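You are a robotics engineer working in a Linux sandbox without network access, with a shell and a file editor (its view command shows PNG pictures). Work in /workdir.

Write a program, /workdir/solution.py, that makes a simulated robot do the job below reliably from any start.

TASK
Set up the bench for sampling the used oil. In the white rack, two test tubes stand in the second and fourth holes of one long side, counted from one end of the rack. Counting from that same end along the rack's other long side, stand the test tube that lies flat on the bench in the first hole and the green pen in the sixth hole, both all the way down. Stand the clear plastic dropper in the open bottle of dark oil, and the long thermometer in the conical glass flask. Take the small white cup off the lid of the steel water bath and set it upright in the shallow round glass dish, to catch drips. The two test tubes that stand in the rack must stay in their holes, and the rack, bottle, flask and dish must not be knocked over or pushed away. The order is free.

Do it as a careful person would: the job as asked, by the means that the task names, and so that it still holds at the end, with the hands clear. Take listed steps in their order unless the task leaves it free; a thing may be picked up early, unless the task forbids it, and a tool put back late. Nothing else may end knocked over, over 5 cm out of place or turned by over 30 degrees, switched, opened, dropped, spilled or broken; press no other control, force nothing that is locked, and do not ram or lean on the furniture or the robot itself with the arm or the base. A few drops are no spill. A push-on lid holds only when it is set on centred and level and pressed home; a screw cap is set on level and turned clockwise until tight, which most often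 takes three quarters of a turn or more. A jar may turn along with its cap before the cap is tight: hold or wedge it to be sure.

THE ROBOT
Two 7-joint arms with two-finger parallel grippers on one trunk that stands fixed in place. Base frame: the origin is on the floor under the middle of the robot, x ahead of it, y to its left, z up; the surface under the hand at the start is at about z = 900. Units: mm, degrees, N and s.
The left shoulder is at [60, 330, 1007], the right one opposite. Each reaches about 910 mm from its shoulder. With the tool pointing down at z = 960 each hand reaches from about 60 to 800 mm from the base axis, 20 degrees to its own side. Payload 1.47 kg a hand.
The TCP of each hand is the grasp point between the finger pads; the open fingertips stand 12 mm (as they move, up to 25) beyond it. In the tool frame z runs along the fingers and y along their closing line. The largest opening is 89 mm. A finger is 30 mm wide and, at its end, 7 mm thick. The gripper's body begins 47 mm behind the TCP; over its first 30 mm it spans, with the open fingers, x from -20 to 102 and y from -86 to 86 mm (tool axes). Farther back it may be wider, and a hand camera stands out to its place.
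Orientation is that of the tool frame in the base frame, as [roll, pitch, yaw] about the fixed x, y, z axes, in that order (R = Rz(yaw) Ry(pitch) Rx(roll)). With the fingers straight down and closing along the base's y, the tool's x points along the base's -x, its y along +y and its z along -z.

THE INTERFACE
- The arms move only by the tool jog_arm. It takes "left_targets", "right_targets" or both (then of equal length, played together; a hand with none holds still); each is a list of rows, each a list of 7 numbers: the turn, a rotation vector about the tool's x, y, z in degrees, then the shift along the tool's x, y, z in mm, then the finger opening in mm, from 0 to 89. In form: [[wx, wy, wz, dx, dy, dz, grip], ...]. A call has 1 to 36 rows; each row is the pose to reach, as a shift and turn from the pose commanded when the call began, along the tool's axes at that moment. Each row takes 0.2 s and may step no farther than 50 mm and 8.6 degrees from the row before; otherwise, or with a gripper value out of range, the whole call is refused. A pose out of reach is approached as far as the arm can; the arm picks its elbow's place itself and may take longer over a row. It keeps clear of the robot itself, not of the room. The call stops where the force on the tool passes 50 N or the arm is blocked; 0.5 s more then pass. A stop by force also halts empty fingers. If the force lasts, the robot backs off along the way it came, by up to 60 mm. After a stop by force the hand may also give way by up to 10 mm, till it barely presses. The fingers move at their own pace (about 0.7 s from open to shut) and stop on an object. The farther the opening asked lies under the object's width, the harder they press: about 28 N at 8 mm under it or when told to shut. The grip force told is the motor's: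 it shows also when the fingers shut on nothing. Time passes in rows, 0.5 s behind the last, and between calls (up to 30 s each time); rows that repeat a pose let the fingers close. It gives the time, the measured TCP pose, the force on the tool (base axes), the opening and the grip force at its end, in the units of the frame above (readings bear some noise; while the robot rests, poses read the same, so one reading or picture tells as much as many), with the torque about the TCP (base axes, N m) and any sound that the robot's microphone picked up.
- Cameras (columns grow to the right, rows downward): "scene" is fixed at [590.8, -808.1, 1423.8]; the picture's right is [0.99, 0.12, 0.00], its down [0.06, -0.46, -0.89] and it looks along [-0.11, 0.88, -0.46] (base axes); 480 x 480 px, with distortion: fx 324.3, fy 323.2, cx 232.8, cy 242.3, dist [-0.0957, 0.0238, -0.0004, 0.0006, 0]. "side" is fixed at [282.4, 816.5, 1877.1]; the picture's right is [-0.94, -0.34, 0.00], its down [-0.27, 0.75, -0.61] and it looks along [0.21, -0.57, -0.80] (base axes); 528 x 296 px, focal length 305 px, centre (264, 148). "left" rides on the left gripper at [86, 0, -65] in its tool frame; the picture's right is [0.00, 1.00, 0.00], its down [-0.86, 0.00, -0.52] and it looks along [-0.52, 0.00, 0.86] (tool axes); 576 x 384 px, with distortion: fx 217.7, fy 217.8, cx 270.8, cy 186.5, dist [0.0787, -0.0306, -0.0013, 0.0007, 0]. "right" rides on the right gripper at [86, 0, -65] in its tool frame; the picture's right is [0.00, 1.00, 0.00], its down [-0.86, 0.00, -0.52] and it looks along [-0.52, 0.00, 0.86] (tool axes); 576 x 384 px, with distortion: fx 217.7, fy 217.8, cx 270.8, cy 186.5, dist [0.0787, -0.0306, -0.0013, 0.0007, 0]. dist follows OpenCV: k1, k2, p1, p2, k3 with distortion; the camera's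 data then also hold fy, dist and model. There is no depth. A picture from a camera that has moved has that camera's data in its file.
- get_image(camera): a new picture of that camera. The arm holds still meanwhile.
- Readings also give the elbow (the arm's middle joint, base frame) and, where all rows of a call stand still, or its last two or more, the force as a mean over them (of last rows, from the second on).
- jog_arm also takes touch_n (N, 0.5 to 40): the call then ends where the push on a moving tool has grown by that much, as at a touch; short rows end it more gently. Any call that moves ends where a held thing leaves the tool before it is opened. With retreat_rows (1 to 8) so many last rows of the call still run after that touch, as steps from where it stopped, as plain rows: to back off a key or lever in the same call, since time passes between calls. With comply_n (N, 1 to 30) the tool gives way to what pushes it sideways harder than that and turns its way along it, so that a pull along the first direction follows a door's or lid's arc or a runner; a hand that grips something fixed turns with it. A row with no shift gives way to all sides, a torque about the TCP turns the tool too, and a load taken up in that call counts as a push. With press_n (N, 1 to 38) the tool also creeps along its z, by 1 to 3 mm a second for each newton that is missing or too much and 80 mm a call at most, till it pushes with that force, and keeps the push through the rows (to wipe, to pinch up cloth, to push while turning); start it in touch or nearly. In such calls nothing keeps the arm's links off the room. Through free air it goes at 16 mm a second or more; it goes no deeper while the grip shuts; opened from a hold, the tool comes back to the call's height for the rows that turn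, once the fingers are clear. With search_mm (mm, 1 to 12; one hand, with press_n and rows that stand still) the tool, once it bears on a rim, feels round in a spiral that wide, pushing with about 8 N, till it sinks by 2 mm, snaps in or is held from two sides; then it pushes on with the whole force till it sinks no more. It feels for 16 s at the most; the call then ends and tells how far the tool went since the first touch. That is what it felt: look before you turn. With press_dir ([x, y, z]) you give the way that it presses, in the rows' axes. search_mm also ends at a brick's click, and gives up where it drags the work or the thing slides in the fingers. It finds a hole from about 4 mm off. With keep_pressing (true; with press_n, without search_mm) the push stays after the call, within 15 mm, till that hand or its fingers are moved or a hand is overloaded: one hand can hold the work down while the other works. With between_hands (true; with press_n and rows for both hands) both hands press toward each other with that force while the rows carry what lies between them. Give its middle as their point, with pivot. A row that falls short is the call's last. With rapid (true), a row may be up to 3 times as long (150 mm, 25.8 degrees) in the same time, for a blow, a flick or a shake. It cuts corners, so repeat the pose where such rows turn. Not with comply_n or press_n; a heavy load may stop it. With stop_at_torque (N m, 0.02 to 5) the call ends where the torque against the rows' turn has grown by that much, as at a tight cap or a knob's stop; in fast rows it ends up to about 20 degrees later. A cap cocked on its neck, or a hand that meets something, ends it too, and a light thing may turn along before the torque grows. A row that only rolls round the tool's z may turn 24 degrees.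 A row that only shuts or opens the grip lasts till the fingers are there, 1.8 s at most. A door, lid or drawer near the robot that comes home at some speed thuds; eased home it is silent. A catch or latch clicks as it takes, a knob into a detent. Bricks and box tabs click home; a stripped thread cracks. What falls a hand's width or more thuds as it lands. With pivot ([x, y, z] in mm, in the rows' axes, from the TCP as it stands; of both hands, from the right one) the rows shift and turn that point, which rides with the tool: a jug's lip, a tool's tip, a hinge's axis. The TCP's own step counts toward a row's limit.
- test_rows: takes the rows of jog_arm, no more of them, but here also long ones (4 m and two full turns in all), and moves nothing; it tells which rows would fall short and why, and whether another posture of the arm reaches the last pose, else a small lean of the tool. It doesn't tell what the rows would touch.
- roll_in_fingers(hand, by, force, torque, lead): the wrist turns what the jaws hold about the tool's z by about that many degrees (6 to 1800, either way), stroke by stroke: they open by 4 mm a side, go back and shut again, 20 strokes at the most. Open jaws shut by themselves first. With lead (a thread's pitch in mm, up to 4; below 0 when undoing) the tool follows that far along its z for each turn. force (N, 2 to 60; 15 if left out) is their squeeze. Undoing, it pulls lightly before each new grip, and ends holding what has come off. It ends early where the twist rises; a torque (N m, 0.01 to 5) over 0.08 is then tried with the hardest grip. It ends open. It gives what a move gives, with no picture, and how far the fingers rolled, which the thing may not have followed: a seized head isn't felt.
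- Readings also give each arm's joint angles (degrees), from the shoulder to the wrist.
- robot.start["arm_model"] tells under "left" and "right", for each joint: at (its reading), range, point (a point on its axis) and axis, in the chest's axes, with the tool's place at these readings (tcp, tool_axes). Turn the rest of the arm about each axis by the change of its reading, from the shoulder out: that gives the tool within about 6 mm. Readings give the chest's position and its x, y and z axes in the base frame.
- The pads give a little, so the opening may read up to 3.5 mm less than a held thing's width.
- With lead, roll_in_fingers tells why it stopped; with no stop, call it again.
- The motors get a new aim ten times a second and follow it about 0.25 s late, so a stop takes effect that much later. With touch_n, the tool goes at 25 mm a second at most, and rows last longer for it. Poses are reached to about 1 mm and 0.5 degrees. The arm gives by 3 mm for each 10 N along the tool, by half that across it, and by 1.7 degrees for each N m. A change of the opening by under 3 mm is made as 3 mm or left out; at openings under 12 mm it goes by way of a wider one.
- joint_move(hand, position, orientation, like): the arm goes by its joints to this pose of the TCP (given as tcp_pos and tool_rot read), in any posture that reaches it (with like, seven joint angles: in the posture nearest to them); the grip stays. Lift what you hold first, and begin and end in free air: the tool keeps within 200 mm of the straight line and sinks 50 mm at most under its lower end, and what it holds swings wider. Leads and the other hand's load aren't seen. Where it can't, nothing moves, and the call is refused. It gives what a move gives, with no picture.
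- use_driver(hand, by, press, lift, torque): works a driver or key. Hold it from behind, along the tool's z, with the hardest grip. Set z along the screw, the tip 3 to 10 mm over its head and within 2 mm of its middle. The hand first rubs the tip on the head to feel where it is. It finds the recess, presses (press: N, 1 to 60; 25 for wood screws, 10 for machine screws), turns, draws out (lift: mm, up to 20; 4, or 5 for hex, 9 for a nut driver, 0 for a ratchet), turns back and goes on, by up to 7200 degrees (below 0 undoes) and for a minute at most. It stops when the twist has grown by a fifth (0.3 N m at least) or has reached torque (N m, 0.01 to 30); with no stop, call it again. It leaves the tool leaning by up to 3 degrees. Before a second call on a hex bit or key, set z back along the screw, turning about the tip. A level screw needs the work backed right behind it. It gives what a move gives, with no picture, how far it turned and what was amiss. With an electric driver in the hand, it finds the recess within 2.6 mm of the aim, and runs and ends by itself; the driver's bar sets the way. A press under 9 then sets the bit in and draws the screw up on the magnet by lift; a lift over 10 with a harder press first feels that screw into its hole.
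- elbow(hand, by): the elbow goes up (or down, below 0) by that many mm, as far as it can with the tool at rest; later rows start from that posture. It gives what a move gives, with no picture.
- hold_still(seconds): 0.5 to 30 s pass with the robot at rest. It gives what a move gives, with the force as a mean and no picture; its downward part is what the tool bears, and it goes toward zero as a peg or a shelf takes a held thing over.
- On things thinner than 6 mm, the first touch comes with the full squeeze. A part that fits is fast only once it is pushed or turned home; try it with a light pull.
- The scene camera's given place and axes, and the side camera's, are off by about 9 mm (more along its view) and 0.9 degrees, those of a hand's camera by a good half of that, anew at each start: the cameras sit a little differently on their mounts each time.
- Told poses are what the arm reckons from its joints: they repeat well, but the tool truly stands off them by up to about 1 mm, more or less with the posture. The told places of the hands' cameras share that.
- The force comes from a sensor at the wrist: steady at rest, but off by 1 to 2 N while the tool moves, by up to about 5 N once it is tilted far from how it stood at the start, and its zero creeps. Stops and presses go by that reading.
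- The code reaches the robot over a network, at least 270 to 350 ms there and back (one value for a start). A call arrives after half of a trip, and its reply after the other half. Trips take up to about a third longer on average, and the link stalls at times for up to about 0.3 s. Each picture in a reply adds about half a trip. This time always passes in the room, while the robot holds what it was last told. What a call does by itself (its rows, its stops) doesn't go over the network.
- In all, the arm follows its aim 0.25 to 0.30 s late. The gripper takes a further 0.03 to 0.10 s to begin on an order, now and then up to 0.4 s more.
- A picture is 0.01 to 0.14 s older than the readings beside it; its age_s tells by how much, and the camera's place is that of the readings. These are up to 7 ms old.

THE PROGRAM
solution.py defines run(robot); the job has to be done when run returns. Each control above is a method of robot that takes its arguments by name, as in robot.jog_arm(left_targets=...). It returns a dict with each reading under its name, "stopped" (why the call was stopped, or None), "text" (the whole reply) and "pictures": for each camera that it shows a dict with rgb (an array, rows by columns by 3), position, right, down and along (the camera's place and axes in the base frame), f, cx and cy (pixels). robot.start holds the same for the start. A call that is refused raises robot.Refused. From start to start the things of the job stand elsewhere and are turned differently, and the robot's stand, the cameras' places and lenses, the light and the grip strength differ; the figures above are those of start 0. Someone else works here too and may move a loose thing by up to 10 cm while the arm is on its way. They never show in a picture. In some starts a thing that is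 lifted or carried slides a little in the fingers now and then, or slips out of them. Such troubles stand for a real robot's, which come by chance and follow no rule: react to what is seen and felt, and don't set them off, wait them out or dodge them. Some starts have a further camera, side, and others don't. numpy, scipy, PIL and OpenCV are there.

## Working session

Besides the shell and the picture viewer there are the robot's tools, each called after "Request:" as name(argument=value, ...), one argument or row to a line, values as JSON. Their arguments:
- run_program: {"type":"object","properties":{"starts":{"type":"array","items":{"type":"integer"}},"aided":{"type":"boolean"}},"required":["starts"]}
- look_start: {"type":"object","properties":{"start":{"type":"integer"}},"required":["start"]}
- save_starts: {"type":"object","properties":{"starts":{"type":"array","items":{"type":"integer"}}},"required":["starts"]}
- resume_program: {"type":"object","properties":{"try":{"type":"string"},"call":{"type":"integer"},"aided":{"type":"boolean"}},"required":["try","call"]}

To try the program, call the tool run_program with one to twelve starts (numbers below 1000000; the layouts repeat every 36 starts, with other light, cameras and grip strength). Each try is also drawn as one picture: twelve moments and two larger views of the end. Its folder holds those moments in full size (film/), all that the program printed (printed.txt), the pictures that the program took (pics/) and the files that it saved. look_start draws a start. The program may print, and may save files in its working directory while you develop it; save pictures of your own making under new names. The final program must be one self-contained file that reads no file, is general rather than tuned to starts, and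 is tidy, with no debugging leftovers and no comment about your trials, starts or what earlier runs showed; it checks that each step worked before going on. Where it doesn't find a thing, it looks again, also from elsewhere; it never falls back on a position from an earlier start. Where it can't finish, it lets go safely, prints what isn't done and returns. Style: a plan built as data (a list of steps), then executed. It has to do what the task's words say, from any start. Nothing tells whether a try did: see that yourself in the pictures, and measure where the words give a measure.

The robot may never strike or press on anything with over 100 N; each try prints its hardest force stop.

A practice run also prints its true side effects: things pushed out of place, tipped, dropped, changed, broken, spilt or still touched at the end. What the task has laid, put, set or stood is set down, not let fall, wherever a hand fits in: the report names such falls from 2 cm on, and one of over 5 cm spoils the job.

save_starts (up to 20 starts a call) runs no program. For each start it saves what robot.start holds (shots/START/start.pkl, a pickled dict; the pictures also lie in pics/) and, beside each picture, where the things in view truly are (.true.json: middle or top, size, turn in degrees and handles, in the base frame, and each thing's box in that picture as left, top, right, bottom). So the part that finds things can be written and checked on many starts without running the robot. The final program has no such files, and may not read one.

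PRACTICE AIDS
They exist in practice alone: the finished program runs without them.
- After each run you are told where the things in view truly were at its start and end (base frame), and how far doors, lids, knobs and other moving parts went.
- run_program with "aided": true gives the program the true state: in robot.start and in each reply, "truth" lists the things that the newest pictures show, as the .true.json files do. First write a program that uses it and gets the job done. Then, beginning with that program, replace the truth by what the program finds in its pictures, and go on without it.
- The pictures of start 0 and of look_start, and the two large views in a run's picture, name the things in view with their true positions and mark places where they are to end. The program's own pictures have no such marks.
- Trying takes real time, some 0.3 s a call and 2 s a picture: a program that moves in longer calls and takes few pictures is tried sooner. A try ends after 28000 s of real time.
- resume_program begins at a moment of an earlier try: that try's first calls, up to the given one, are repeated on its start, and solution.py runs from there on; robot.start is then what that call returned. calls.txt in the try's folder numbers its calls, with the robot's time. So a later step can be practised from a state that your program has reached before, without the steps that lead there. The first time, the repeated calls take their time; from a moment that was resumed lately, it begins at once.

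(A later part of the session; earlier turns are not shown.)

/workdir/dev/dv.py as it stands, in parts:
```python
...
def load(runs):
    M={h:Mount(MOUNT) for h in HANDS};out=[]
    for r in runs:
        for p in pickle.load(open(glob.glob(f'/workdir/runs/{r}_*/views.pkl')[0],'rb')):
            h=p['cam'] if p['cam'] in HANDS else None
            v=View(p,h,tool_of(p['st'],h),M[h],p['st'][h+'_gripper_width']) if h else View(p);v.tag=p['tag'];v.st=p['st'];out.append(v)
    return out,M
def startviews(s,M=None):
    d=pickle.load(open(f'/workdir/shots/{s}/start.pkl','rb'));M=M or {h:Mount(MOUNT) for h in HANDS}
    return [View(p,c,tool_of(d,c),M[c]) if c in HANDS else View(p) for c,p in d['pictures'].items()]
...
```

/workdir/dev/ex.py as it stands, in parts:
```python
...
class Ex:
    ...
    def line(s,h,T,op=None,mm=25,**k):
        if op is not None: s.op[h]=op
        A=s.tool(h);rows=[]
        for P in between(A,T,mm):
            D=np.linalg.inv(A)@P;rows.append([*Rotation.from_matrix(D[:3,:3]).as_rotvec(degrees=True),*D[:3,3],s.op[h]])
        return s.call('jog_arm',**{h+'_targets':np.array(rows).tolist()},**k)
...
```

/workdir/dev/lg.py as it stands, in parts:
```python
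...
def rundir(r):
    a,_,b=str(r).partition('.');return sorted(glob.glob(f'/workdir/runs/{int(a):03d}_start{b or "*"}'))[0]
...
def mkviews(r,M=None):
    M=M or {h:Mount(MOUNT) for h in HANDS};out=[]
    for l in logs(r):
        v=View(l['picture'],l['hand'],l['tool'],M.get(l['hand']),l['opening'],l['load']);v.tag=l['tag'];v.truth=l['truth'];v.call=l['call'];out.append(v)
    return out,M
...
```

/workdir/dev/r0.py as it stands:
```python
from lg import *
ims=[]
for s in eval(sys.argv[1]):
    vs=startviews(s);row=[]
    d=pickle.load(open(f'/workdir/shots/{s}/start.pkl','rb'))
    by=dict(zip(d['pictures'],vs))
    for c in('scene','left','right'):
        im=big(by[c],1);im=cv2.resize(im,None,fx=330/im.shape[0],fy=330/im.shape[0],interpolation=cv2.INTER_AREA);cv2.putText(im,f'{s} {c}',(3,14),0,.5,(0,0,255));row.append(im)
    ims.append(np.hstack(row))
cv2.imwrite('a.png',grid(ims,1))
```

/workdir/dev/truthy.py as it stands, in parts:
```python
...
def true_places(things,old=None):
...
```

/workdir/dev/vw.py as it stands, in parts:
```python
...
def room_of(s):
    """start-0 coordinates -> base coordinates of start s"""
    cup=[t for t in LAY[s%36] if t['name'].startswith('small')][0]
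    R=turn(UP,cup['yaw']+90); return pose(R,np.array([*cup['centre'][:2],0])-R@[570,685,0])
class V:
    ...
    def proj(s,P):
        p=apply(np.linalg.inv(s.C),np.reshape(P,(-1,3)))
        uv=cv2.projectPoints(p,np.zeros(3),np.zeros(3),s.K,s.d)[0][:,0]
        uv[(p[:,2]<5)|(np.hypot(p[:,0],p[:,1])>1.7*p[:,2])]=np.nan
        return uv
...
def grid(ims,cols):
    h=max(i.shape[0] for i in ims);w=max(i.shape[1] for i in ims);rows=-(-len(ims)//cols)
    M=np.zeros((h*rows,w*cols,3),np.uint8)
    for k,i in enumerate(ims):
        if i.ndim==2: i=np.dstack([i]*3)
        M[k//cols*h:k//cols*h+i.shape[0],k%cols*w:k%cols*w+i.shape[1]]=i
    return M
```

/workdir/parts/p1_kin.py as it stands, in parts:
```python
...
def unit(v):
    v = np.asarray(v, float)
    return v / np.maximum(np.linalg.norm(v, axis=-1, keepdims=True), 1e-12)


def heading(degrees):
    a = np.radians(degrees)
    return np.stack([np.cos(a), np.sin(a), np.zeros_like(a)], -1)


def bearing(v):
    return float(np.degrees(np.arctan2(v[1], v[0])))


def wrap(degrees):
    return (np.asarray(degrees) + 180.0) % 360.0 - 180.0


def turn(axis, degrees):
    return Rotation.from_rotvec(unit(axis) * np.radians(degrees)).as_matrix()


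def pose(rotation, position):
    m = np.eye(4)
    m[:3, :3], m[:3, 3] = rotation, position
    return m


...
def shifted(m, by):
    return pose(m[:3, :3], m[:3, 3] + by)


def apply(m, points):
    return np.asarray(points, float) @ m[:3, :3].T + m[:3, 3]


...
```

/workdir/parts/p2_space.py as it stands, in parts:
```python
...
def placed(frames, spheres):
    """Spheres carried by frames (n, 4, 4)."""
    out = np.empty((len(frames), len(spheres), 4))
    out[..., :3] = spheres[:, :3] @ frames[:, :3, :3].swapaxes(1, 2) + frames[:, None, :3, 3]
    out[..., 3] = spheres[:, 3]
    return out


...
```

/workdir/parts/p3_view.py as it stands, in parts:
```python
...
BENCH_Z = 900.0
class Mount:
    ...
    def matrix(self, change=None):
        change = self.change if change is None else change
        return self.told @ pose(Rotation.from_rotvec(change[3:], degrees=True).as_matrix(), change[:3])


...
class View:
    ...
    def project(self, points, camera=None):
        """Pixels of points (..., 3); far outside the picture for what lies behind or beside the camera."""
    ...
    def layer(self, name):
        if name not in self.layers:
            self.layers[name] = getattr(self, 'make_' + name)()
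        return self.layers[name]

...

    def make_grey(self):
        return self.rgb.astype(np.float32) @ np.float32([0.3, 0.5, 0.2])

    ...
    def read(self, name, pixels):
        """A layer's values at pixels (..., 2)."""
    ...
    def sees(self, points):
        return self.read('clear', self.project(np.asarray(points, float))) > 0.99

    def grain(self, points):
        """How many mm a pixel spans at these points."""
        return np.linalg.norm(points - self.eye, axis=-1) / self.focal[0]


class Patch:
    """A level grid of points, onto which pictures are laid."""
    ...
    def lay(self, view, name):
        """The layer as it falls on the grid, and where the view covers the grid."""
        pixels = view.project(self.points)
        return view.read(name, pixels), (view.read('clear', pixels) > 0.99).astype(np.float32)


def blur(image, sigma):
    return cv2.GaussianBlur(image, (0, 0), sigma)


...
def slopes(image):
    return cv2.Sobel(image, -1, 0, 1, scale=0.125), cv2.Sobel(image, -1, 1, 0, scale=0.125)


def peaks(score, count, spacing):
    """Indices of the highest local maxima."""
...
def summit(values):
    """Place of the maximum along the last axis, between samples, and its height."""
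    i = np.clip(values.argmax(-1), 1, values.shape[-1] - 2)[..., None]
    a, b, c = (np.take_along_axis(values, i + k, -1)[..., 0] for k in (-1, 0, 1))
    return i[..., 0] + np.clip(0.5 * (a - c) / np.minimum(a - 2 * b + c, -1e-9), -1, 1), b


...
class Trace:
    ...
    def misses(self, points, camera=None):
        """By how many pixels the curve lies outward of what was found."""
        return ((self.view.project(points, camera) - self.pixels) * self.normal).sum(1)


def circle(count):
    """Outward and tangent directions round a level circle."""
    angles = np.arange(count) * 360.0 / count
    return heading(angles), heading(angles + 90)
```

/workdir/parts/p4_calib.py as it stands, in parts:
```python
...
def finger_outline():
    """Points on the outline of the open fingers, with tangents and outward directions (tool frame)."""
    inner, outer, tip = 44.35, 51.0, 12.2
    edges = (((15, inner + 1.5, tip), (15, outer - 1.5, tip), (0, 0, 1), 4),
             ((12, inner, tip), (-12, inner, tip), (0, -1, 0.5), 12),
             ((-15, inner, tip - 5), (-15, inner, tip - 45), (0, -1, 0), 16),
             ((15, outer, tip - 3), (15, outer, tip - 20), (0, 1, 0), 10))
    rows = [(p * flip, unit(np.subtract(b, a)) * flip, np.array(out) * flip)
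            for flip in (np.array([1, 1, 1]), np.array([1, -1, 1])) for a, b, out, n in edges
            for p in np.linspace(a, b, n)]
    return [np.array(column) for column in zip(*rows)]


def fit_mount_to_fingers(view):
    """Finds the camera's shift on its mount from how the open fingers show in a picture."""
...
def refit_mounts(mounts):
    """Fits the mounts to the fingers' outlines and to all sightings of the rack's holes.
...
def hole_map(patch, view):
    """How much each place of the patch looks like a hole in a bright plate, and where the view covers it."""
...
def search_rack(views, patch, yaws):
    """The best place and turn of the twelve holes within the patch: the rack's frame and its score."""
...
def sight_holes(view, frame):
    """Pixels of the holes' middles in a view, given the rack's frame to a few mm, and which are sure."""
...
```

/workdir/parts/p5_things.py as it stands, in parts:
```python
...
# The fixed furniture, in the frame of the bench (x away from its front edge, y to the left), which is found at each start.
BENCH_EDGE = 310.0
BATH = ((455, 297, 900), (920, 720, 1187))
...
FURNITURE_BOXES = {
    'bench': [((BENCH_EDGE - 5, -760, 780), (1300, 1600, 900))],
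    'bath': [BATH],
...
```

View /workdir/dev/a.png

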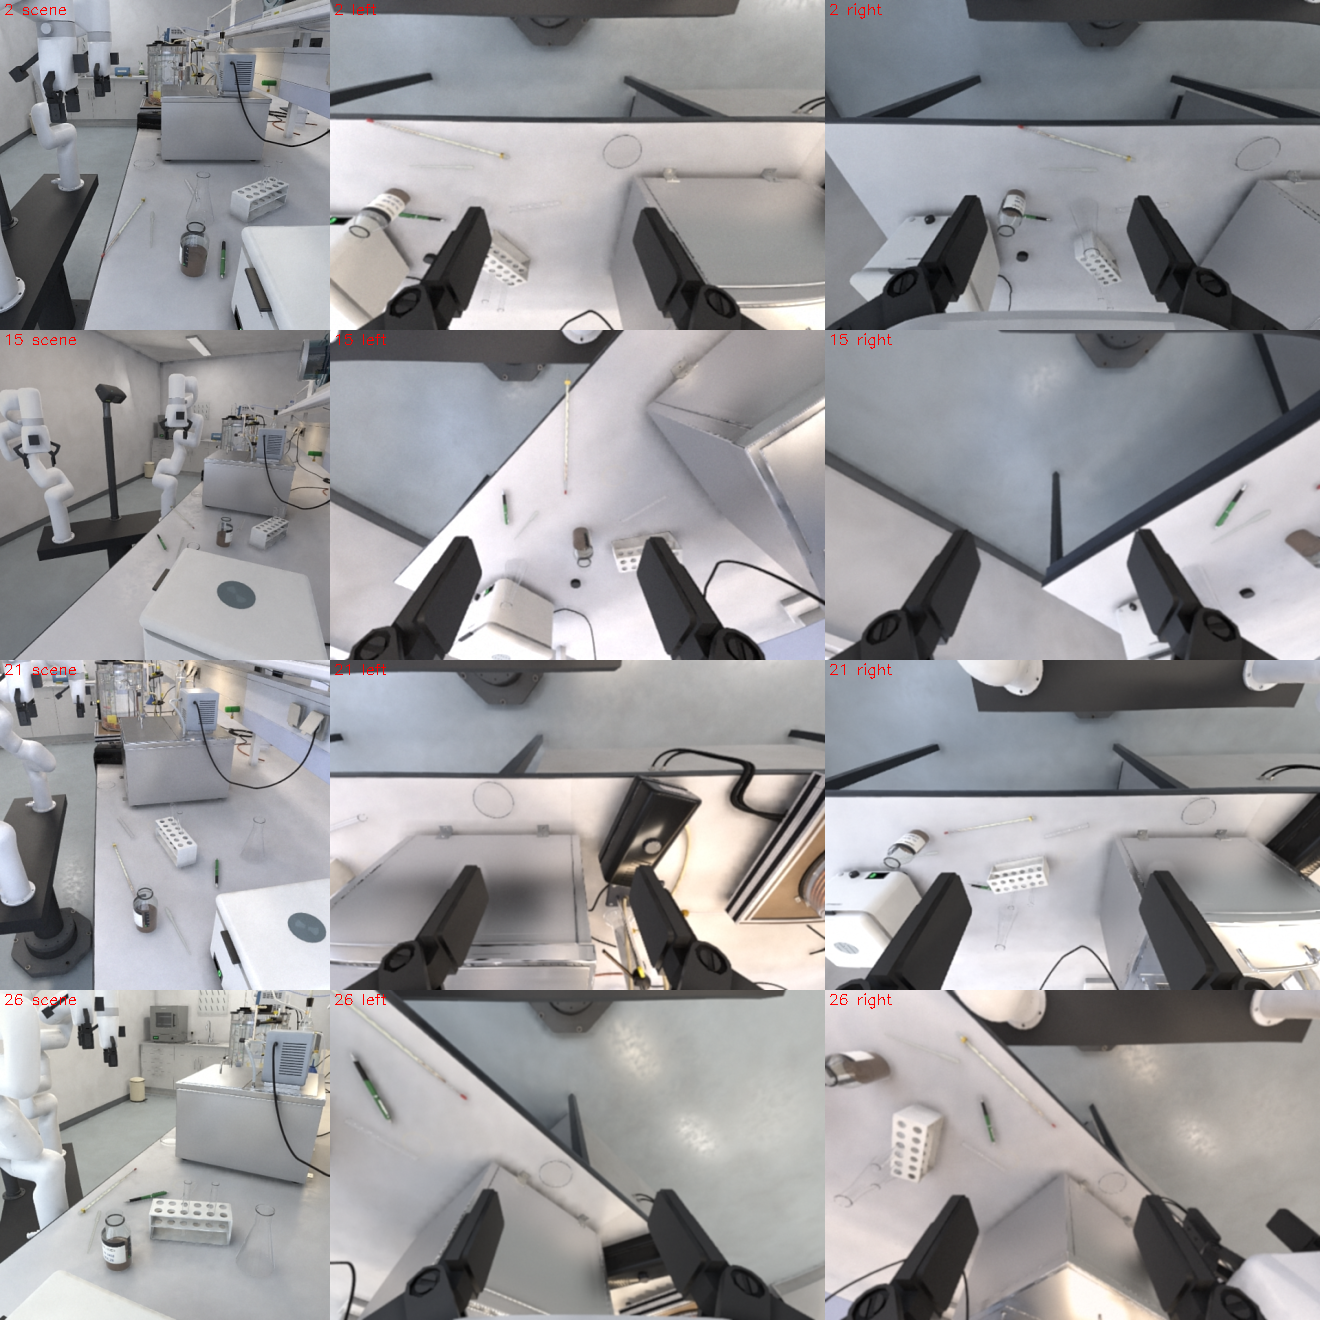

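```bash
cd /workdir/dev; cat > ../parts/p81_bench.py <<'E'
# ---------------------------------------------------------------- finding the bench

def bath_edges():
    """Points on the bath's edges that face the working area, and the edges' directions (bench frame)."""
    (x0, y0, z0), (x1, y1, z1) = BATH
    edges = (((x0, y0, z0), (x1, y0, z0)), ((x0, y0, z1), (x1, y0, z1)), ((x0, y0, z0), (x0, y0, z1)),
             ((x1, y0, z0), (x1, y0, z1)), ((x0, y0, z1), (x0, y1, z1)), ((x0, y1, z1), (x0 + 200, y1, z1)))
    points = [np.linspace(a, b, 22)[1:-1] for a, b in edges]
    return np.concatenate(points), np.repeat([unit(np.subtract(b, a)) for a, b in edges], 20, 0)


def edge_evidence(view, points, tangents, layer='slope'):
    """How clearly a picture has edges at these points and along these directions, from -1 to 1."""
    pixels = view.project(points)
    run = unit(view.project(points + tangents) - pixels)
    slope = view.read(layer, pixels)
    across, lengthwise = slope[..., 0] * run[..., 1] - slope[..., 1] * run[..., 0], (slope * run).sum(-1)
    return (np.abs(across) - np.abs(lengthwise)) / (np.linalg.norm(slope, axis=-1) + 0.015) * view.read('clear', pixels)


def find_bench(views):
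    """The bench's frame: its front edge gives the turn and the distance, the bath the place along it."""
    patch = Patch((300, 0, BENCH_Z), (1300, 1700), 5.0)
    di = dj = 0.0
    for view in views:
        light, cover = patch.lay(view, 'light')
        a, b = slopes(blur(light, 1.5))
        worth = cv2.erode(cover, np.ones((7, 7))) / (np.hypot(a, b) + 0.06)
        di, dj = di + a * worth, dj + b * worth
    flat, best = patch.points[..., :2].reshape(-1, 2), (-np.inf, 0, 0)
    for yaw in np.arange(-70.0, 70.1, 0.5):
        inward, lengthwise = heading(yaw)[:2], heading(yaw + 90)[:2]
        votes = (di * inward[0] + dj * inward[1] - np.abs(di * lengthwise[0] + dj * lengthwise[1])).ravel()
        sums = np.histogram(flat @ inward, 140, (0, 700), weights=votes)[0]
        where, height = summit(ndimage.gaussian_filter1d(sums, 1.0))
        best = max(best, (height, yaw, 5 * where + 2.5))
    _, yaw, distance = best
    points, tangents = bath_edges()
    rotation = turn(UP, yaw)
    shifts = np.array([[distance - BENCH_EDGE, y, 0] for y in np.arange(-700.0, 700.0, 4.0)])
    votes = sum(edge_evidence(view, (points + shifts[:, None]) @ rotation.T, tangents @ rotation.T).sum(1) for view in views)
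    votes = ndimage.gaussian_filter1d(votes, 2.0)
    find_bench.dbg = votes
    return pose(rotation, rotation @ shifts[votes.argmax()])
E
python - <<'E'
s=open('../parts/p3_view.py').read()
s=s.replace("""    def make_grey(self):""","""    def make_slope(self):
        return np.dstack(slopes(blur(self.layer('light'), 1.2))[::-1])

    def make_grey(self):""")
open('../parts/p3_view.py','w').write(s)
E
cat > r1.py <<'E'
from lg import *
for s in range(36):
    if not os.path.exists(f'/workdir/shots/{s}/start.pkl'): continue
    vs=startviews(s);t=time.time()
    for v in vs:
        if v.hand: fit_mount_to_fingers(v);v.layers={}
    t1=time.time()
    f=find_bench(vs);e=np.linalg.inv(room_of(s))@f;vt=find_bench.dbg;i=vt.argmax();o=vt.copy();o[max(i-12,0):i+12]=-99
    print(s,len(vs),'yaw %.1f'%bearing(e[:3,0]),(apply(e,[455,297,0])-[455,297,0])[:2].round(),'%.0f %.0f'%(vt.max(),o.max()),'%.1f %.1f'%(t1-t,time.time()-t1))
E
python r1.py
```

```text
0 4 yaw -1.0 [19. -8.] 64 37 0.1 0.3
1 4 yaw 0.0 [10.  6.] 53 35 0.1 0.3
2 4 yaw 0.0 [ 7. -2.] 70 48 0.1 0.3
3 4 yaw -0.5 [ 8. 12.] 70 56 0.1 0.3
4 4 yaw -0.5 [11. 16.] 45 20 0.1 0.3
5 4 yaw -0.5 [10. 12.] 64 23 0.1 0.3
6 4 yaw 0.0 [ 8. 12.] 39 37 0.1 0.3
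7 4 yaw 0.0 [ 5. -6.] 61 36 0.1 0.3
8 4 yaw 0.0 [ 5. 14.] 58 46 0.1 0.3
9 4 yaw 0.0 [10.  6.] 74 27 0.1 0.3
10 4 yaw -0.5 [ 15. -19.] 53 26 0.1 0.3
12 4 yaw -1.0 [17. 13.] 49 30 0.1 0.3
13 4 yaw 0.0 [ 4. 12.] 48 23 0.1 0.3
14 4 yaw 0.0 [13. -4.] 80 47 0.2 0.3
15 4 yaw -1.0 [12.  1.] 71 37 0.1 0.3
16 4 yaw -1.0 [19. 33.] 62 34 0.1 0.3
17 4 yaw -0.5 [14. 33.] 85 42 0.1 0.3
18 4 yaw 0.0 [15. -2.] 50 25 0.1 0.3
19 4 yaw 0.0 [11.  0.] 51 12 0.1 0.3
20 4 yaw 0.0 [16. -8.] 87 37 0.1 0.3
21 4 yaw -0.5 [ 12. -11.] 55 33 0.1 0.3
22 4 yaw 0.0 [8. 0.] 45 24 0.1 0.3
23 4 yaw 0.0 [6. 0.] 71 34 0.1 0.3
24 4 yaw -0.5 [ 11. -34.] 33 23 0.1 0.3
25 4 yaw 0.0 [7. 0.] 90 52 0.1 0.3
26 4 yaw 0.0 [13.  8.] 101 35 0.1 0.3
27 4 yaw 0.0 [6. 4.] 84 44 0.1 0.3
28 4 yaw 0.0 [14. 18.] 72 41 0.1 0.2
29 4 yaw 0.5 [3. 4.] 62 38 0.1 0.2
30 4 yaw 0.0 [ 9. 26.] 50 41 0.1 0.2
31 4 yaw 0.0 [12.  6.] 51 20 0.1 0.3
32 4 yaw -1.0 [  8. -14.] 32 27 0.1 0.3
33 4 yaw -0.5 [10.  5.] 69 36 0.1 0.3
34 4 yaw 0.0 [11.  2.] 41 41 0.1 0.3
35 4 yaw 0.5 [11. 10.] 44 20 0.1 0.3
```

```bash
cd /workdir/dev; cat > r2.py <<'E'
from lg import *
ims=[]
for s,c in eval(sys.argv[1]):
    vs=startviews(s)
    for v in vs:
        if v.hand: fit_mount_to_fingers(v);v.layers={}
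    d=pickle.load(open(f'/workdir/shots/{s}/start.pkl','rb'));v=dict(zip(d['pictures'],vs))[c];R=room_of(s)
    k=2;im=big(v,k);P,T=bath_edges()
    uv=(v.proj(apply(R,P))+.5)*k
    for p in uv:
        if np.isfinite(p).all(): cv2.circle(im,tuple(p.astype(int)),1,(0,0,255),-1)
    c0=np.nanmean(uv,0).astype(int);im=cv2.getRectSubPix(im,(520,440),(float(c0[0]),float(c0[1])));cv2.putText(im,f'{s} {c}',(3,14),0,.5,(0,0,255));ims.append(im)
cv2.imwrite('a.png',grid(ims,3))
E
python r2.py "[(6,'scene'),(6,'left'),(34,'scene'),(34,'left'),(24,'scene'),(16,'scene')]"
```

```text
(no output)
```

View /workdir/dev/a.png

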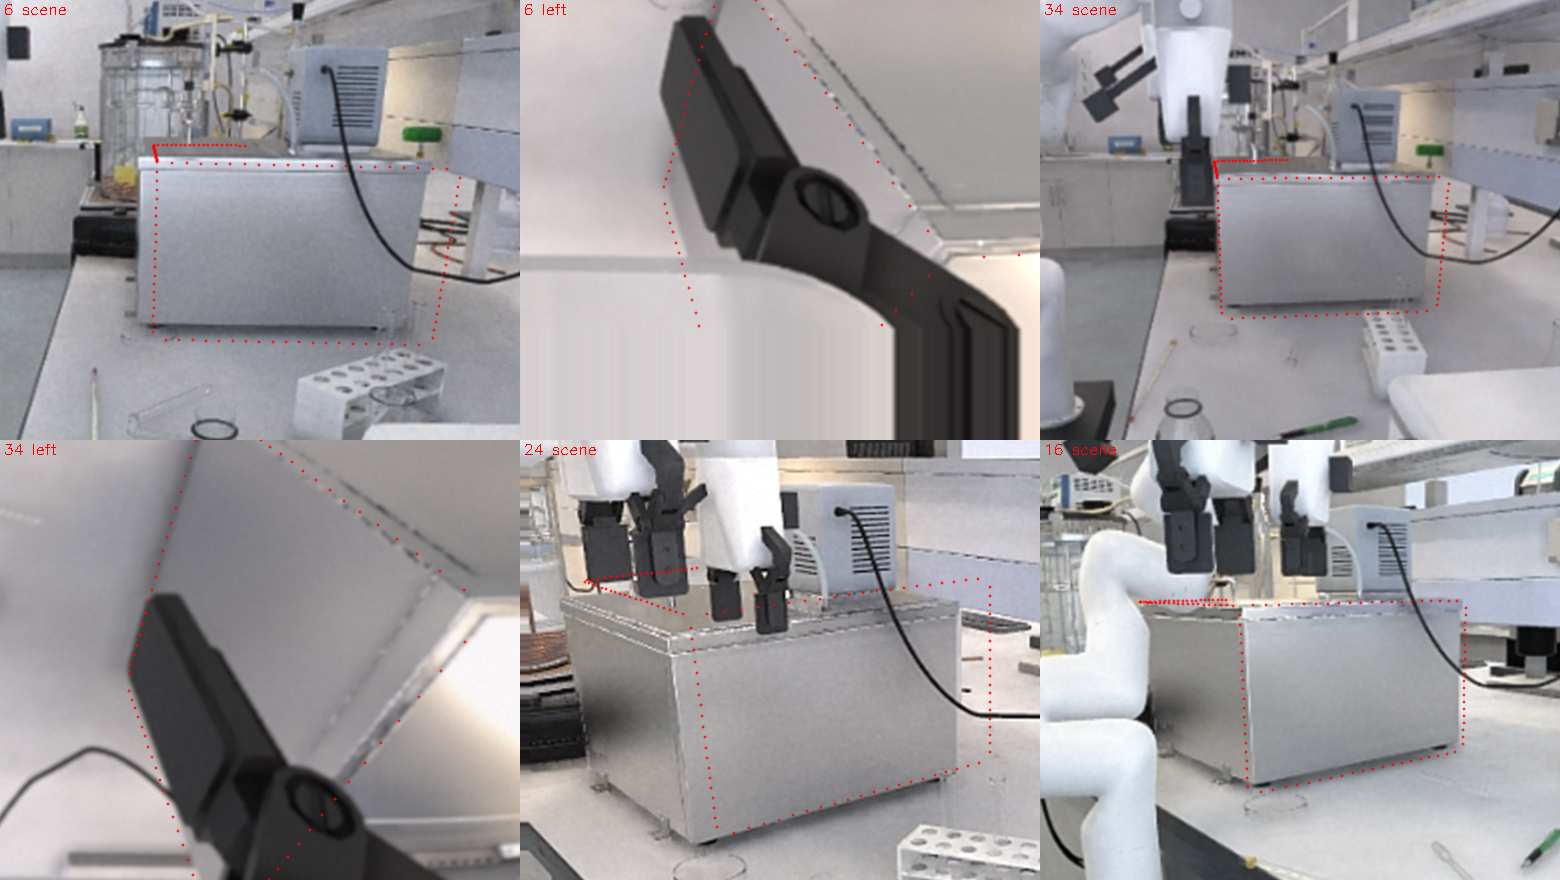

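```bash
cd /workdir/dev; cat > cal.py <<'E'
from lg import *
def startno(r): return int(rundir(r).split('start')[-1])
def first_truth(r): return true_places(LAY[startno(r)%36])
def calibrated(r,verbose=False):
    vs,M=mkviews(r);P=first_truth(r)
    for v in vs[:4]:
        if v.hand and v.call==0: fit_mount_to_fingers(v)
    for v in vs: v.layers={}
    f0={h:M[h].change.copy() for h in HANDS}
    for v in vs:
        if v.hand and 'survey' in v.tag:
            mid=P['rack'].frame[:3,3]
            if v.sees(mid[None])[0] and v.grain(mid)<1.7:
                f,sc=search_rack([v],Patch(mid,28,1.0,bearing(P['rack'].frame[:3,0])),[bearing(P['rack'].frame[:3,0])]) if 0 else (P['rack'].frame,1)
                big_=Patch(mid,260,1.5);sc_,cov=hole_map(big_,v)
                best=max((ndimage.map_coordinates(sc_,(((apply(f,HOLES)+[dx,dy,0]-big_.origin)@big_.axes.T)/1.5).T,order=1).mean(),dx,dy) for dx in range(-12,13) for dy in range(-12,13))
                pix,good=sight_holes(v,shifted(f,[best[1],best[2],0]))
                if good.sum()>5: M[v.hand].sightings.append((0,f,v,pix,good))
                if verbose: print('   ',v.hand,round(best[0],2),best[1:],good.sum())
    fr,miss=refit_mounts([M[h] for h in HANDS])
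    for v in vs: v.layers={}
    if verbose:
        print(r,'miss %.2f'%miss,'rack err',(fr[0]-P['rack'].frame)[:3,3],'%.2f'%wrap(bearing(fr[0][:3,0])-bearing(P['rack'].frame[:3,0])))
        for h in HANDS:
            m=M[h].fingers.misses(finger_outline()[0],M[h].matrix()).reshape(2,-1)
            print('  ',h,f0[h][:3],M[h].change,len(M[h].sightings),[np.median(m[:,a:b],1).round(1).tolist() for a,b in((0,4),(4,16),(16,24),(24,32),(32,42))])
    return vs,M
if __name__=='__main__':
    for r in sys.argv[1:]: calibrated(r,True)
E
python cal.py 8 9.100 9.115 9.130 9.159 | grep -v '^    [lr]'
```

```text
8 miss 0.28 rack err [0.49 1.   0.  ] 0.20
   left [-1.33  4.21 -7.67] [-3.14  4.27 -7.99 -0.1   0.8  -0.13] 3 [[1.0, 1.3], [-0.2, -0.3], [-0.2, -0.3], [-0.4, -0.2], [-0.5, -0.3]]
   right [-2.64  0.14  2.52] [-3.17  0.76  2.02  0.36  0.06 -0.52] 3 [[0.6, 1.0], [-0.8, -0.1], [-0.2, -0.4], [-0.1, -0.6], [-0.7, -0.7]]
9.100 miss 0.23 rack err [1.53 1.24 0.  ] -0.02
   left [-2.31 -4.67  9.73] [-0.68 -4.93  9.35 -0.28 -0.65  0.69] 3 [[1.3, 1.1], [-0.2, -0.0], [-0.2, -0.4], [0.3, -0.7], [-1.1, -0.4]]
   right [-2.85 -2.44 15.85] [-2.29 -2.24 15.59  0.19 -0.18  0.51] 4 [[0.8, 0.5], [-0.6, -0.7], [-0.1, 0.0], [-1.2, -0.2], [-0.7, -0.5]]
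9.115 miss 0.23 rack err [-0.04 -0.31  0.  ] 0.17
   left [ 0.17 -1.6  -5.5 ] [ 0.46 -1.35 -5.64  0.11 -0.1   0.12] 2 [[0.8, 0.7], [-0.6, -0.4], [-0.4, -0.1], [-0.3, 0.3], [-0.3, -0.1]]
   right [ 1.86  3.86 -6.19] [ 1.31  3.84 -6.6  -0.21  0.33  0.05] 4 [[1.8, 1.2], [0.4, -0.2], [-0.1, -0.3], [-0.1, 0.7], [-0.2, -0.0]]
9.130 miss 0.38 rack err [0.55 0.11 0.  ] 0.24
   left [-1.2  -0.39 11.05] [-2.36 -0.04 10.89  0.24  0.64  0.19] 2 [[0.9, 0.6], [-0.8, -0.8], [-0.3, -0.3], [-0.4, -0.4], [-0.6, -0.8]]
   right [ 4.83 -0.19  8.66] [ 4.1  -0.39  8.58 -0.23  0.4   0.02] 3 [[0.9, 1.1], [-0.4, -0.6], [-0.2, -0.5], [-0.2, -0.5], [-0.7, -0.5]]
9.159 miss 0.30 rack err [0.09 1.23 0.  ] 0.26
   left [-3.41 -3.84 -4.09] [-2.66 -3.88 -4.68 -0.03 -0.41 -0.38] 4 [[0.8, 0.8], [-0.2, -0.0], [0.1, -0.0], [1.3, -0.2], [-0.9, -0.5]]
   right [ 3.16  3.86 -0.97] [ 3.    4.85 -2.21  0.43 -0.44 -1.03] 3 [[-1.4, 3.8], [-0.7, 2.4], [0.2, -0.2], [0.9, -1.0], [-0.2, -0.7]]
```

```bash
cd /workdir/dev; sed -i 's/((15, inner + 1.5, tip), (15, outer - 1.5, tip)/((14.3, inner + 1.5, tip), (14.3, outer - 1.5, tip)/; s/(-15, inner, tip - 45), (0, -1, 0), 16/(-15, inner, tip - 36), (0, -1, 0), 14/' ../parts/p4_calib.py; cat > r3.py <<'E'
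from cal import *
V=[]
for r in('8','9.100','9.115','9.130','9.159'):
    vs,M=calibrated(r);R=room_of(startno(r));V+=[(v,R) for v in vs if v.hand]
for s in range(0,36):
    if s==11: continue
    for v in startviews(s):
        if v.hand: fit_mount_to_fingers(v);v.layers={};V.append((v,room_of(s)))
def scan(ax,span,c,vis,w=45):
    o=[a for a in range(3) if a!=ax];g=np.arange(-w,w+.1,1.5)
    P=np.zeros((len(g),len(g),10,3));P[...,o[0]]=c[0]+g[:,None,None];P[...,o[1]]=c[1]+g[None,:,None];P[...,ax]=np.linspace(*span,10)
    t=np.eye(3)[ax];S=0;n=0
    for v,R in V:
        eye=apply(np.linalg.inv(R),v.eye)
        if not vis(eye): continue
        Q=apply(R,P);m=v.sees(Q[30,30]).mean()
        if m<.2: continue
        S=S+edge_evidence(v,Q,R[:3,:3]@t).mean(-1);n+=m;v.layers={}
    S/=n;pk=peaks(np.float32(S),4,4)
    print(ax,c,round(n),[(float(c[0]+g[i]),float(c[1]+g[j]),round(float(S[i,j]),2)) for i,j in pk])
    return cv2.resize(u8(S.T[::-1],0,.7),None,fx=4,fy=4)
ims=[scan(1,(-400,600),(315,900),lambda e:True),
 scan(0,(480,880),(297,905),lambda e:e[1]<280),scan(0,(480,880),(297,1180),lambda e:True),
 scan(1,(320,700),(455,905),lambda e:e[0]<440),scan(1,(320,700),(455,1180),lambda e:True),
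 scan(2,(930,1150),(455,297),lambda e:e[0]<440 or e[1]<280),scan(2,(930,1150),(905,297),lambda e:e[1]<280),
 scan(0,(470,650),(720,1180),lambda e:True)]
cv2.imwrite('a.png',grid(ims,4))
E
python r3.py
```

```text
1 (315, 900) 88 [(316.5, 894.0, 0.88), (318.0, 900.0, 0.82), (315.0, 888.0, 0.79), (315.0, 906.0, 0.78)]
0 (297, 905) 104 [(301.5, 911.0, 0.55), (291.0, 902.0, 0.53), (286.5, 906.5, 0.52), (292.5, 896.0, 0.52)]
0 (297, 1180) 12 [(297.0, 1180.0, 0.41), (306.0, 1183.0, 0.3), (306.0, 1160.5, 0.3), (304.5, 1171.0, 0.29)]
1 (455, 905) 68 [(458.0, 911.0, 0.54), (461.0, 905.0, 0.51), (455.0, 917.0, 0.51), (452.0, 923.0, 0.47)]
1 (455, 1180) 10 [(459.5, 1175.5, 0.6), (453.5, 1178.5, 0.6), (446.0, 1184.5, 0.49), (486.5, 1153.0, 0.49)]
2 (455, 297) 71 [(455.0, 322.5, 0.39), (458.0, 300.0, 0.37), (456.5, 316.5, 0.37), (450.5, 309.0, 0.32)]
2 (905, 297) 48 [(897.5, 298.5, 0.49), (893.0, 294.0, 0.44), (903.5, 301.5, 0.43), (887.0, 295.5, 0.39)]
0 (720, 1180) 11 [(723.0, 1181.5, 0.6), (726.0, 1174.0, 0.57), (714.0, 1186.0, 0.56), (711.0, 1195.0, 0.51)]
```

View /workdir/dev/a.png

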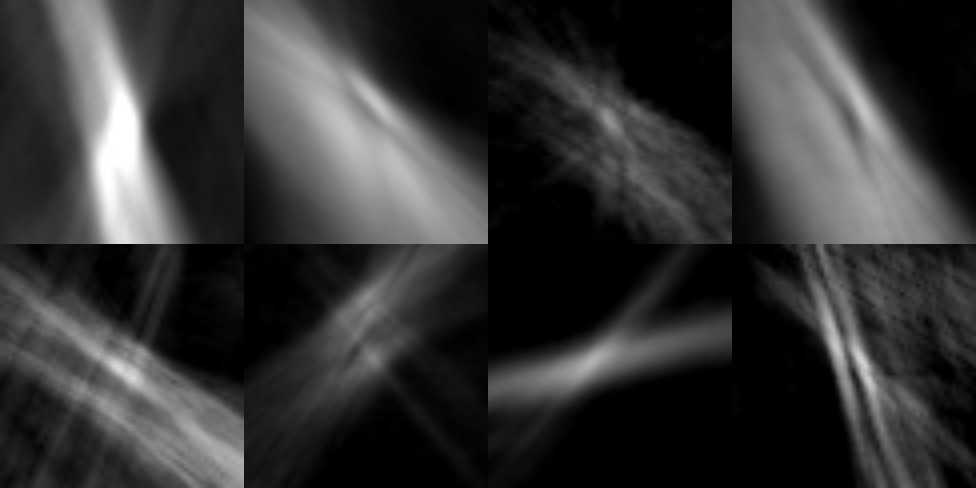

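```bash
cd /workdir/dev; cat > r4.py <<'E'
from cal import *
def allviews():
    for r in('8','9.100','9.115','9.130','9.159'):
        vs,M=calibrated(r);R=room_of(startno(r))
        for v in vs:
            if v.hand: yield v,R
    for s in range(0,36):
        if s==11: continue
        for v in startviews(s):
            if v.hand: fit_mount_to_fingers(v);v.layers={};yield v,room_of(s)
X,Y=np.meshgrid(np.arange(1000,250,-3.),np.arange(1100,-900,-3.),indexing='ij')
G=[np.dstack([X,Y,0*X+z]) for z in(900,1180)]
Z,Y2=np.meshgrid(np.arange(1000,250,-3.),np.arange(1100,-900,-3.),indexing='ij');G.append(np.dstack([0*Z+345,Y2,Z]))
G.append(np.dstack([X,Y,0*X+1070]))
S=[0]*4;N=[0]*4
for v,R in allviews():
    for k,g in enumerate(G):
        if k==2 and (v.call if hasattr(v,'call') else 0)>0: continue
        Q=apply(R,g);p=v.project(Q);w=v.read('clear',p)/v.grain(Q)**2;S[k]=S[k]+v.read('light',p)*w;N[k]=N[k]+w
    v.layers={}
ims=[]
for k in range(4):
    im=np.dstack([u8(S[k]/(N[k]+1e-6),3.8,5.5)]*3)
    for y in range(-800,1100,200): cv2.putText(im,str(y),(int((1100-y)/3),245),0,.35,(0,0,255));cv2.line(im,(int((1100-y)/3),235),(int((1100-y)/3),250),(0,0,255))
    ims.append(im)
cv2.imwrite('a.png',cv2.resize(grid(ims,2),None,fx=1.2,fy=1.2))
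E
python r4.py
```

```text
(no output)
```

View /workdir/dev/a.png

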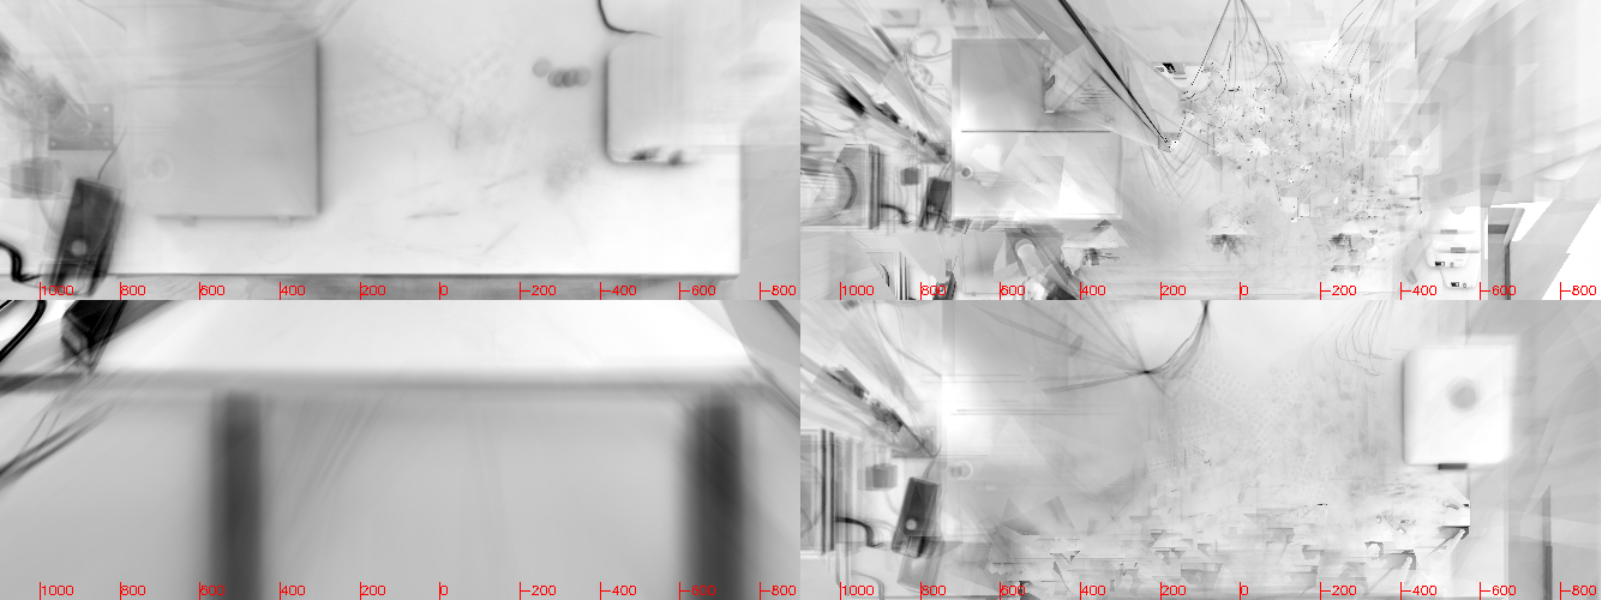

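```bash
cd /workdir/dev; cat > r5.py <<'E'
from r4h import *
V=list(allviews())
def scan(name,ax,span,c,off,w=40,both=False,only0=False):
    o=[a for a in range(3) if a!=ax];g=np.arange(-w,w+.1,2.)
    P=np.zeros((len(g),len(g),10,3));P[...,o[0]]=c[0]+g[:,None,None];P[...,o[1]]=c[1]+g[None,:,None];P[...,ax]=np.linspace(*span,10)
    S=0;n=0
    for v,R in V:
        if only0 and getattr(v,'call',0)>0: continue
        m=v.sees(apply(R,P[len(g)//2,len(g)//2])).mean()
        if m<.2: continue
        for sg in (1,-1)[:1+both]:
            a,b=v.project(apply(R,P)),v.project(apply(R,P+sg*np.array(off)))
            S=S+(np.clip(v.read('light',b)-v.read('light',a),-.2,.8)*v.read('clear',a)*v.read('clear',b)).mean(-1);n+=m
        v.layers={}
    S/=n;pk=peaks(np.float32(S),2,5)
    print(name,round(n),[(float(c[0]+g[i]),float(c[1]+g[j]),round(float(S[i,j]),2)) for i,j in pk])
scan('rim',1,(-400,600),(315,900),(8,0,0))
scan('end',0,(340,560),(-750,900),(0,12,0))
scan('bath',0,(480,880),(300,905),(0,-20,0))
scan('cent',0,(620,860),(-415,905),(0,20,0))
scan('leg1',2,(300,800),(360,505),(0,45,0),60,True,True)
scan('leg2',2,(300,800),(360,-690),(0,45,0),60,True,True)
E
sed -n '1,10p' r4.py > r4h.py; python r5.py
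```

```text
rim 88 [(313.0, 894.0, 0.68), (315.0, 884.0, 0.51)]
end 30 [(-756.0, 896.0, 0.26), (-748.0, 904.0, 0.24)]
bath 112 [(296.0, 907.0, 0.27), (304.0, 899.0, 0.25)]
cent 94 [(-409.0, 905.0, 0.33), (-417.0, 895.0, 0.29)]
leg1 144 [(320.0, 445.0, 0.25), (322.0, 459.0, 0.25)]
leg2 119 [(322.0, -632.0, 0.22), (324.0, -642.0, 0.21)]
```

```bash
cd /workdir/dev; sed -i '/^scan(/d' r5.py; cat >> r5.py <<'E'
for c,o in(((330,470),(0,-14,0)),((330,520),(0,14,0)),((330,-650),(0,14,0)),((330,-700),(0,-14,0))): scan('leg',2,(450,820),c,o,70,False,True)
E
python r5.py
```

```text
leg 71 [(348.0, 464.0, 0.14), (352.0, 474.0, 0.14)]
leg 68 [(316.0, 454.0, 0.17), (318.0, 464.0, 0.17)]
leg 55 [(368.0, -702.0, 0.17), (364.0, -692.0, 0.16)]
leg 49 [(326.0, -682.0, 0.18), (324.0, -672.0, 0.17)]
```

```bash
cd /workdir/dev; cat > r6.py <<'E'
from cal import *
ims=[]
for s in(0,2,7,21,9,26):
    vs=startviews(s);R=room_of(s)
    for v in vs:
        if v.hand:
            fit_mount_to_fingers(v);v.layers={}
            Z,Y=np.meshgrid(np.arange(950,0,-5.),np.arange(1100,-900,-5.),indexing='ij');Q=apply(R,np.dstack([0*Z+345,Y,Z]));p=v.project(Q)
            im=np.dstack([u8(v.read('light',p)*v.read('clear',p),3.3,5.5)]*3);cv2.putText(im,f"{s} {apply(np.linalg.inv(R),v.eye).round()}",(3,14),0,.45,(0,0,255))
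            for y in(505,-690): cv2.line(im,((1100-y)//5,150),((1100-y)//5,190),(0,0,255))
            ims.append(im)
cv2.imwrite('a.png',grid(ims,4))
E
python r6.py
```

```text
(no output)
```

View /workdir/dev/a.png

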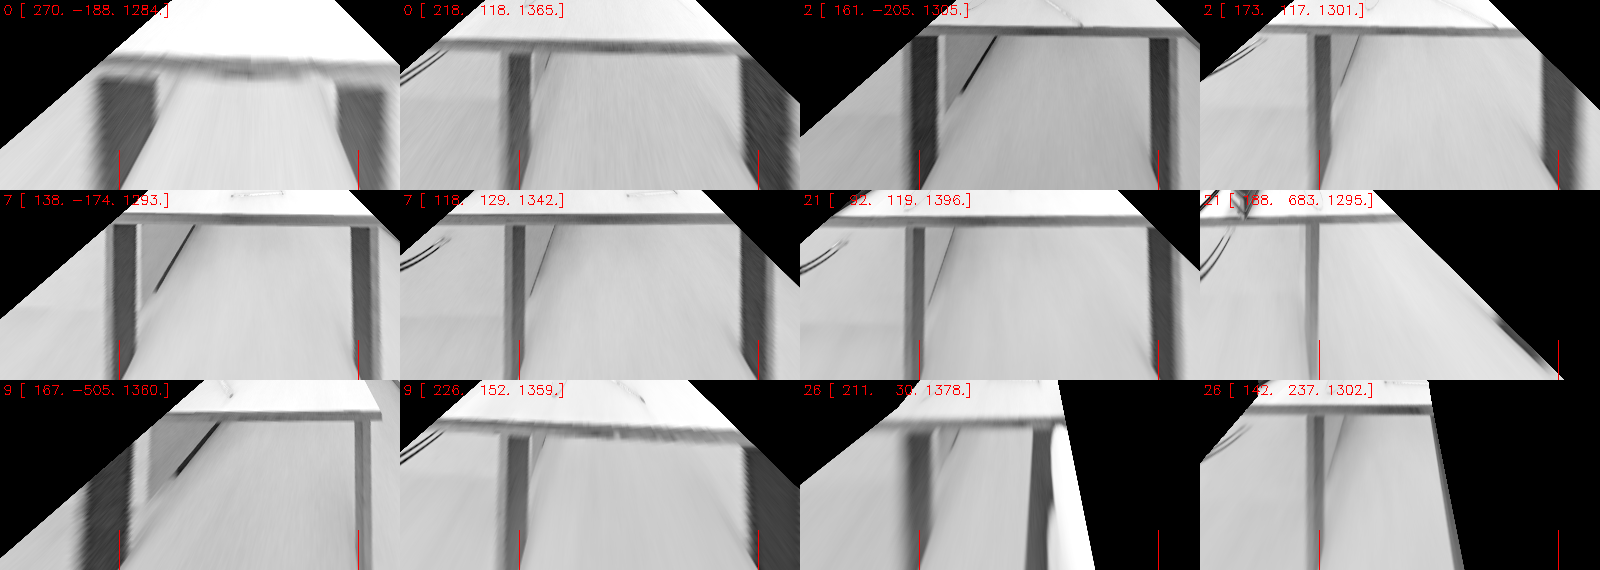

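```bash
cd /workdir/dev; cat > ../parts/p81_bench.py <<'E'
# ---------------------------------------------------------------- finding the bench

# Dark lines of the furniture (bench frame): from, to, and the way to the brighter ground beside them.
FRONT_RIM = ((313, -700, 895), (313, 740, 895), (9, 0, 0))
LANDMARKS = (((480, 297, 906), (880, 297, 906), (0, -16, 0)), ((620, -410, 904), (860, -410, 904), (0, 16, 0)),
             ((340, -756, 896), (560, -756, 896), (0, 10, 0)), ((335, 885, 930), (540, 830, 930), (0, -90, 0)),
             *(((355, y, 300), (355, y, 800), (-25, side, 0)) for y in (520, -705) for side in (-45, 45)))


def line_contrast(view, frames, start, end, beside):
    """How much darker than its side a line of the furniture shows, for each of the bench's frames (n, 4, 4)."""
    points = placed(frames, np.linspace([*start, 0], [*end, 0], 16))[..., :3]
    across = unit(np.cross(points[:, -1:] - points[:, :1], view.eye - points))
    across *= np.sign(across @ frames[0, :3, :3] @ beside)[..., None] * np.linalg.norm(beside)
    dark, bright = view.project(points), view.project(points + across)
    contrast = np.clip(view.read('light', bright) - view.read('light', dark), -0.25, 0.4)
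    return (contrast * view.read('clear', dark) * view.read('clear', bright)).mean(1)


def best_bench(views, frame, moves, lines):
    """The frame, of those moved by (x, y, turn), in which the lines show best."""
    frames = np.array([frame @ pose(turn(UP, yaw), [x, y, 0]) for x, y, yaw in moves])
    votes = sum(line_contrast(view, frames, *line) for view in views for line in lines)
    best_bench.dbg = votes
    return frames[ndimage.gaussian_filter1d(votes, 1.5).argmax()]


def find_bench(views):
    """The bench's frame: its front edge gives the turn and the distance, the landmarks the place along it."""
    patch = Patch((300, 0, BENCH_Z), (1300, 1700), 5.0)
    di = dj = 0.0
    for view in views:
        light, cover = patch.lay(view, 'light')
        a, b = slopes(blur(light, 1.5))
        worth = cv2.erode(cover, np.ones((7, 7))) / (np.hypot(a, b) + 0.06) * (1.0 if view.hand else 0.3)
        di, dj = di + a * worth, dj + b * worth
    flat, best = patch.points[..., :2].reshape(-1, 2), (-np.inf, 0, 0)
    for yaw in np.arange(-70.0, 70.1, 0.4):
        inward, lengthwise = heading(yaw)[:2], heading(yaw + 90)[:2]
        votes = (di * inward[0] + dj * inward[1] - np.abs(di * lengthwise[0] + dj * lengthwise[1])).ravel()
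        sums = np.histogram(flat @ inward, 140, (0, 700), weights=votes)[0]
        where, height = summit(ndimage.gaussian_filter1d(sums, 1.0))
        best = max(best, (height, yaw, 5 * where + 2.5))
    _, yaw, distance = best
    frame = pose(turn(UP, yaw), heading(yaw) * (distance - BENCH_EDGE))
    return best_bench([v for v in views if v.hand], frame, [(0, y, 0) for y in np.arange(-700.0, 700.0, 4.0)], LANDMARKS)
E
sed -i 's/^BENCH_EDGE = 310.0/BENCH_EDGE = 319.0/; s/(BENCH_EDGE - 5, -760, 780)/(BENCH_EDGE - 9, -760, 780)/' ../parts/p5_things.py
sed -i 's/find_bench.dbg/best_bench.dbg/; s/%.0f %.0f/%.2f %.2f/' r1.py; sed -i 's/o\[max(i-12,0):i+12\]/o[max(i-20,0):i+20]/' r1.py; python r1.py | awk '{printf "%s | ", $0; if(NR%2==0) print ""}'
```

```text
0 4 yaw 0.0 [1. 0.] 2.48 1.11 0.1 0.3 | 1 4 yaw 0.0 [ 1. -2.] 1.98 0.73 0.1 0.3 | 
2 4 yaw 0.0 [-1. -6.] 3.59 1.14 0.1 0.3 | 3 4 yaw -0.4 [-0.  1.] 0.60 0.10 0.1 0.3 | 
4 4 yaw -0.4 [-0.  1.] 2.61 1.45 0.1 0.3 | 5 4 yaw 0.0 [ 2. -8.] 3.04 2.03 0.1 0.3 | 
6 4 yaw 0.0 [-1.  0.] 3.32 1.45 0.1 0.3 | 7 4 yaw 0.0 [-2.  2.] 3.39 1.64 0.1 0.3 | 
8 4 yaw 0.0 [-3. 10.] 3.18 1.98 0.1 0.3 | 9 4 yaw 0.0 [-1.  2.] 2.99 0.89 0.1 0.3 | 
10 4 yaw -0.4 [ 4. -6.] 3.16 1.48 0.1 0.3 | 12 4 yaw -0.4 [ 3. -2.] 3.00 1.98 0.1 0.3 | 
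13 4 yaw 0.0 [-2.  0.] 3.38 1.94 0.1 0.3 | 14 4 yaw 0.0 [3. 0.] 2.91 0.77 0.1 0.3 | 
15 4 yaw -1.0 [3. 6.] 1.54 0.23 0.1 0.3 | 16 4 yaw -1.0 [9. 5.] 1.24 0.22 0.1 0.3 | 
17 4 yaw -0.4 [3. 2.] 1.67 0.30 0.1 0.3 | 18 4 yaw 0.0 [2. 6.] 2.03 0.54 0.1 0.3 | 
19 4 yaw -0.4 [4. 0.] 1.23 0.19 0.1 0.3 | 20 4 yaw 0.0 [   4. -492.] 0.34 0.30 0.1 0.3 | 
21 4 yaw 0.0 [ 0. -2.] 2.88 0.76 0.1 0.3 | 22 4 yaw 0.0 [1. 0.] 2.67 1.53 0.1 0.3 | 
23 4 yaw 0.0 [-2.  0.] 2.83 1.83 0.1 0.3 | 24 4 yaw 0.0 [-1.  2.] 2.17 0.94 0.1 0.3 | 
25 4 yaw 0.0 [-0.  0.] 0.97 0.39 0.1 0.3 | 26 4 yaw 0.6 [ 1. -7.] 1.97 0.84 0.1 0.3 | 
27 4 yaw 0.0 [-2.  0.] 3.08 1.56 0.1 0.3 | 28 4 yaw -0.4 [4. 3.] 3.26 1.56 0.1 0.3 | 
29 4 yaw 0.0 [-1.  8.] 3.37 1.17 0.1 0.3 | 30 4 yaw 0.0 [-0. -2.] 3.33 1.43 0.1 0.3 | 
31 4 yaw 0.0 [ 2. -6.] 3.11 1.44 0.1 0.3 | 32 4 yaw -0.6 [ 2. -2.] 1.56 0.68 0.1 0.3 | 
33 4 yaw -0.4 [0. 2.] 2.80 0.59 0.1 0.3 | 34 4 yaw 0.0 [2. 2.] 0.22 0.01 0.1 0.3 | 
35 4 yaw 0.0 [ 2. -2.] 3.15 1.68 0.1 0.3 | 
```

```bash
cd /workdir/dev; python r0.py "[20,34,3]"
```

```text
(no output)
```

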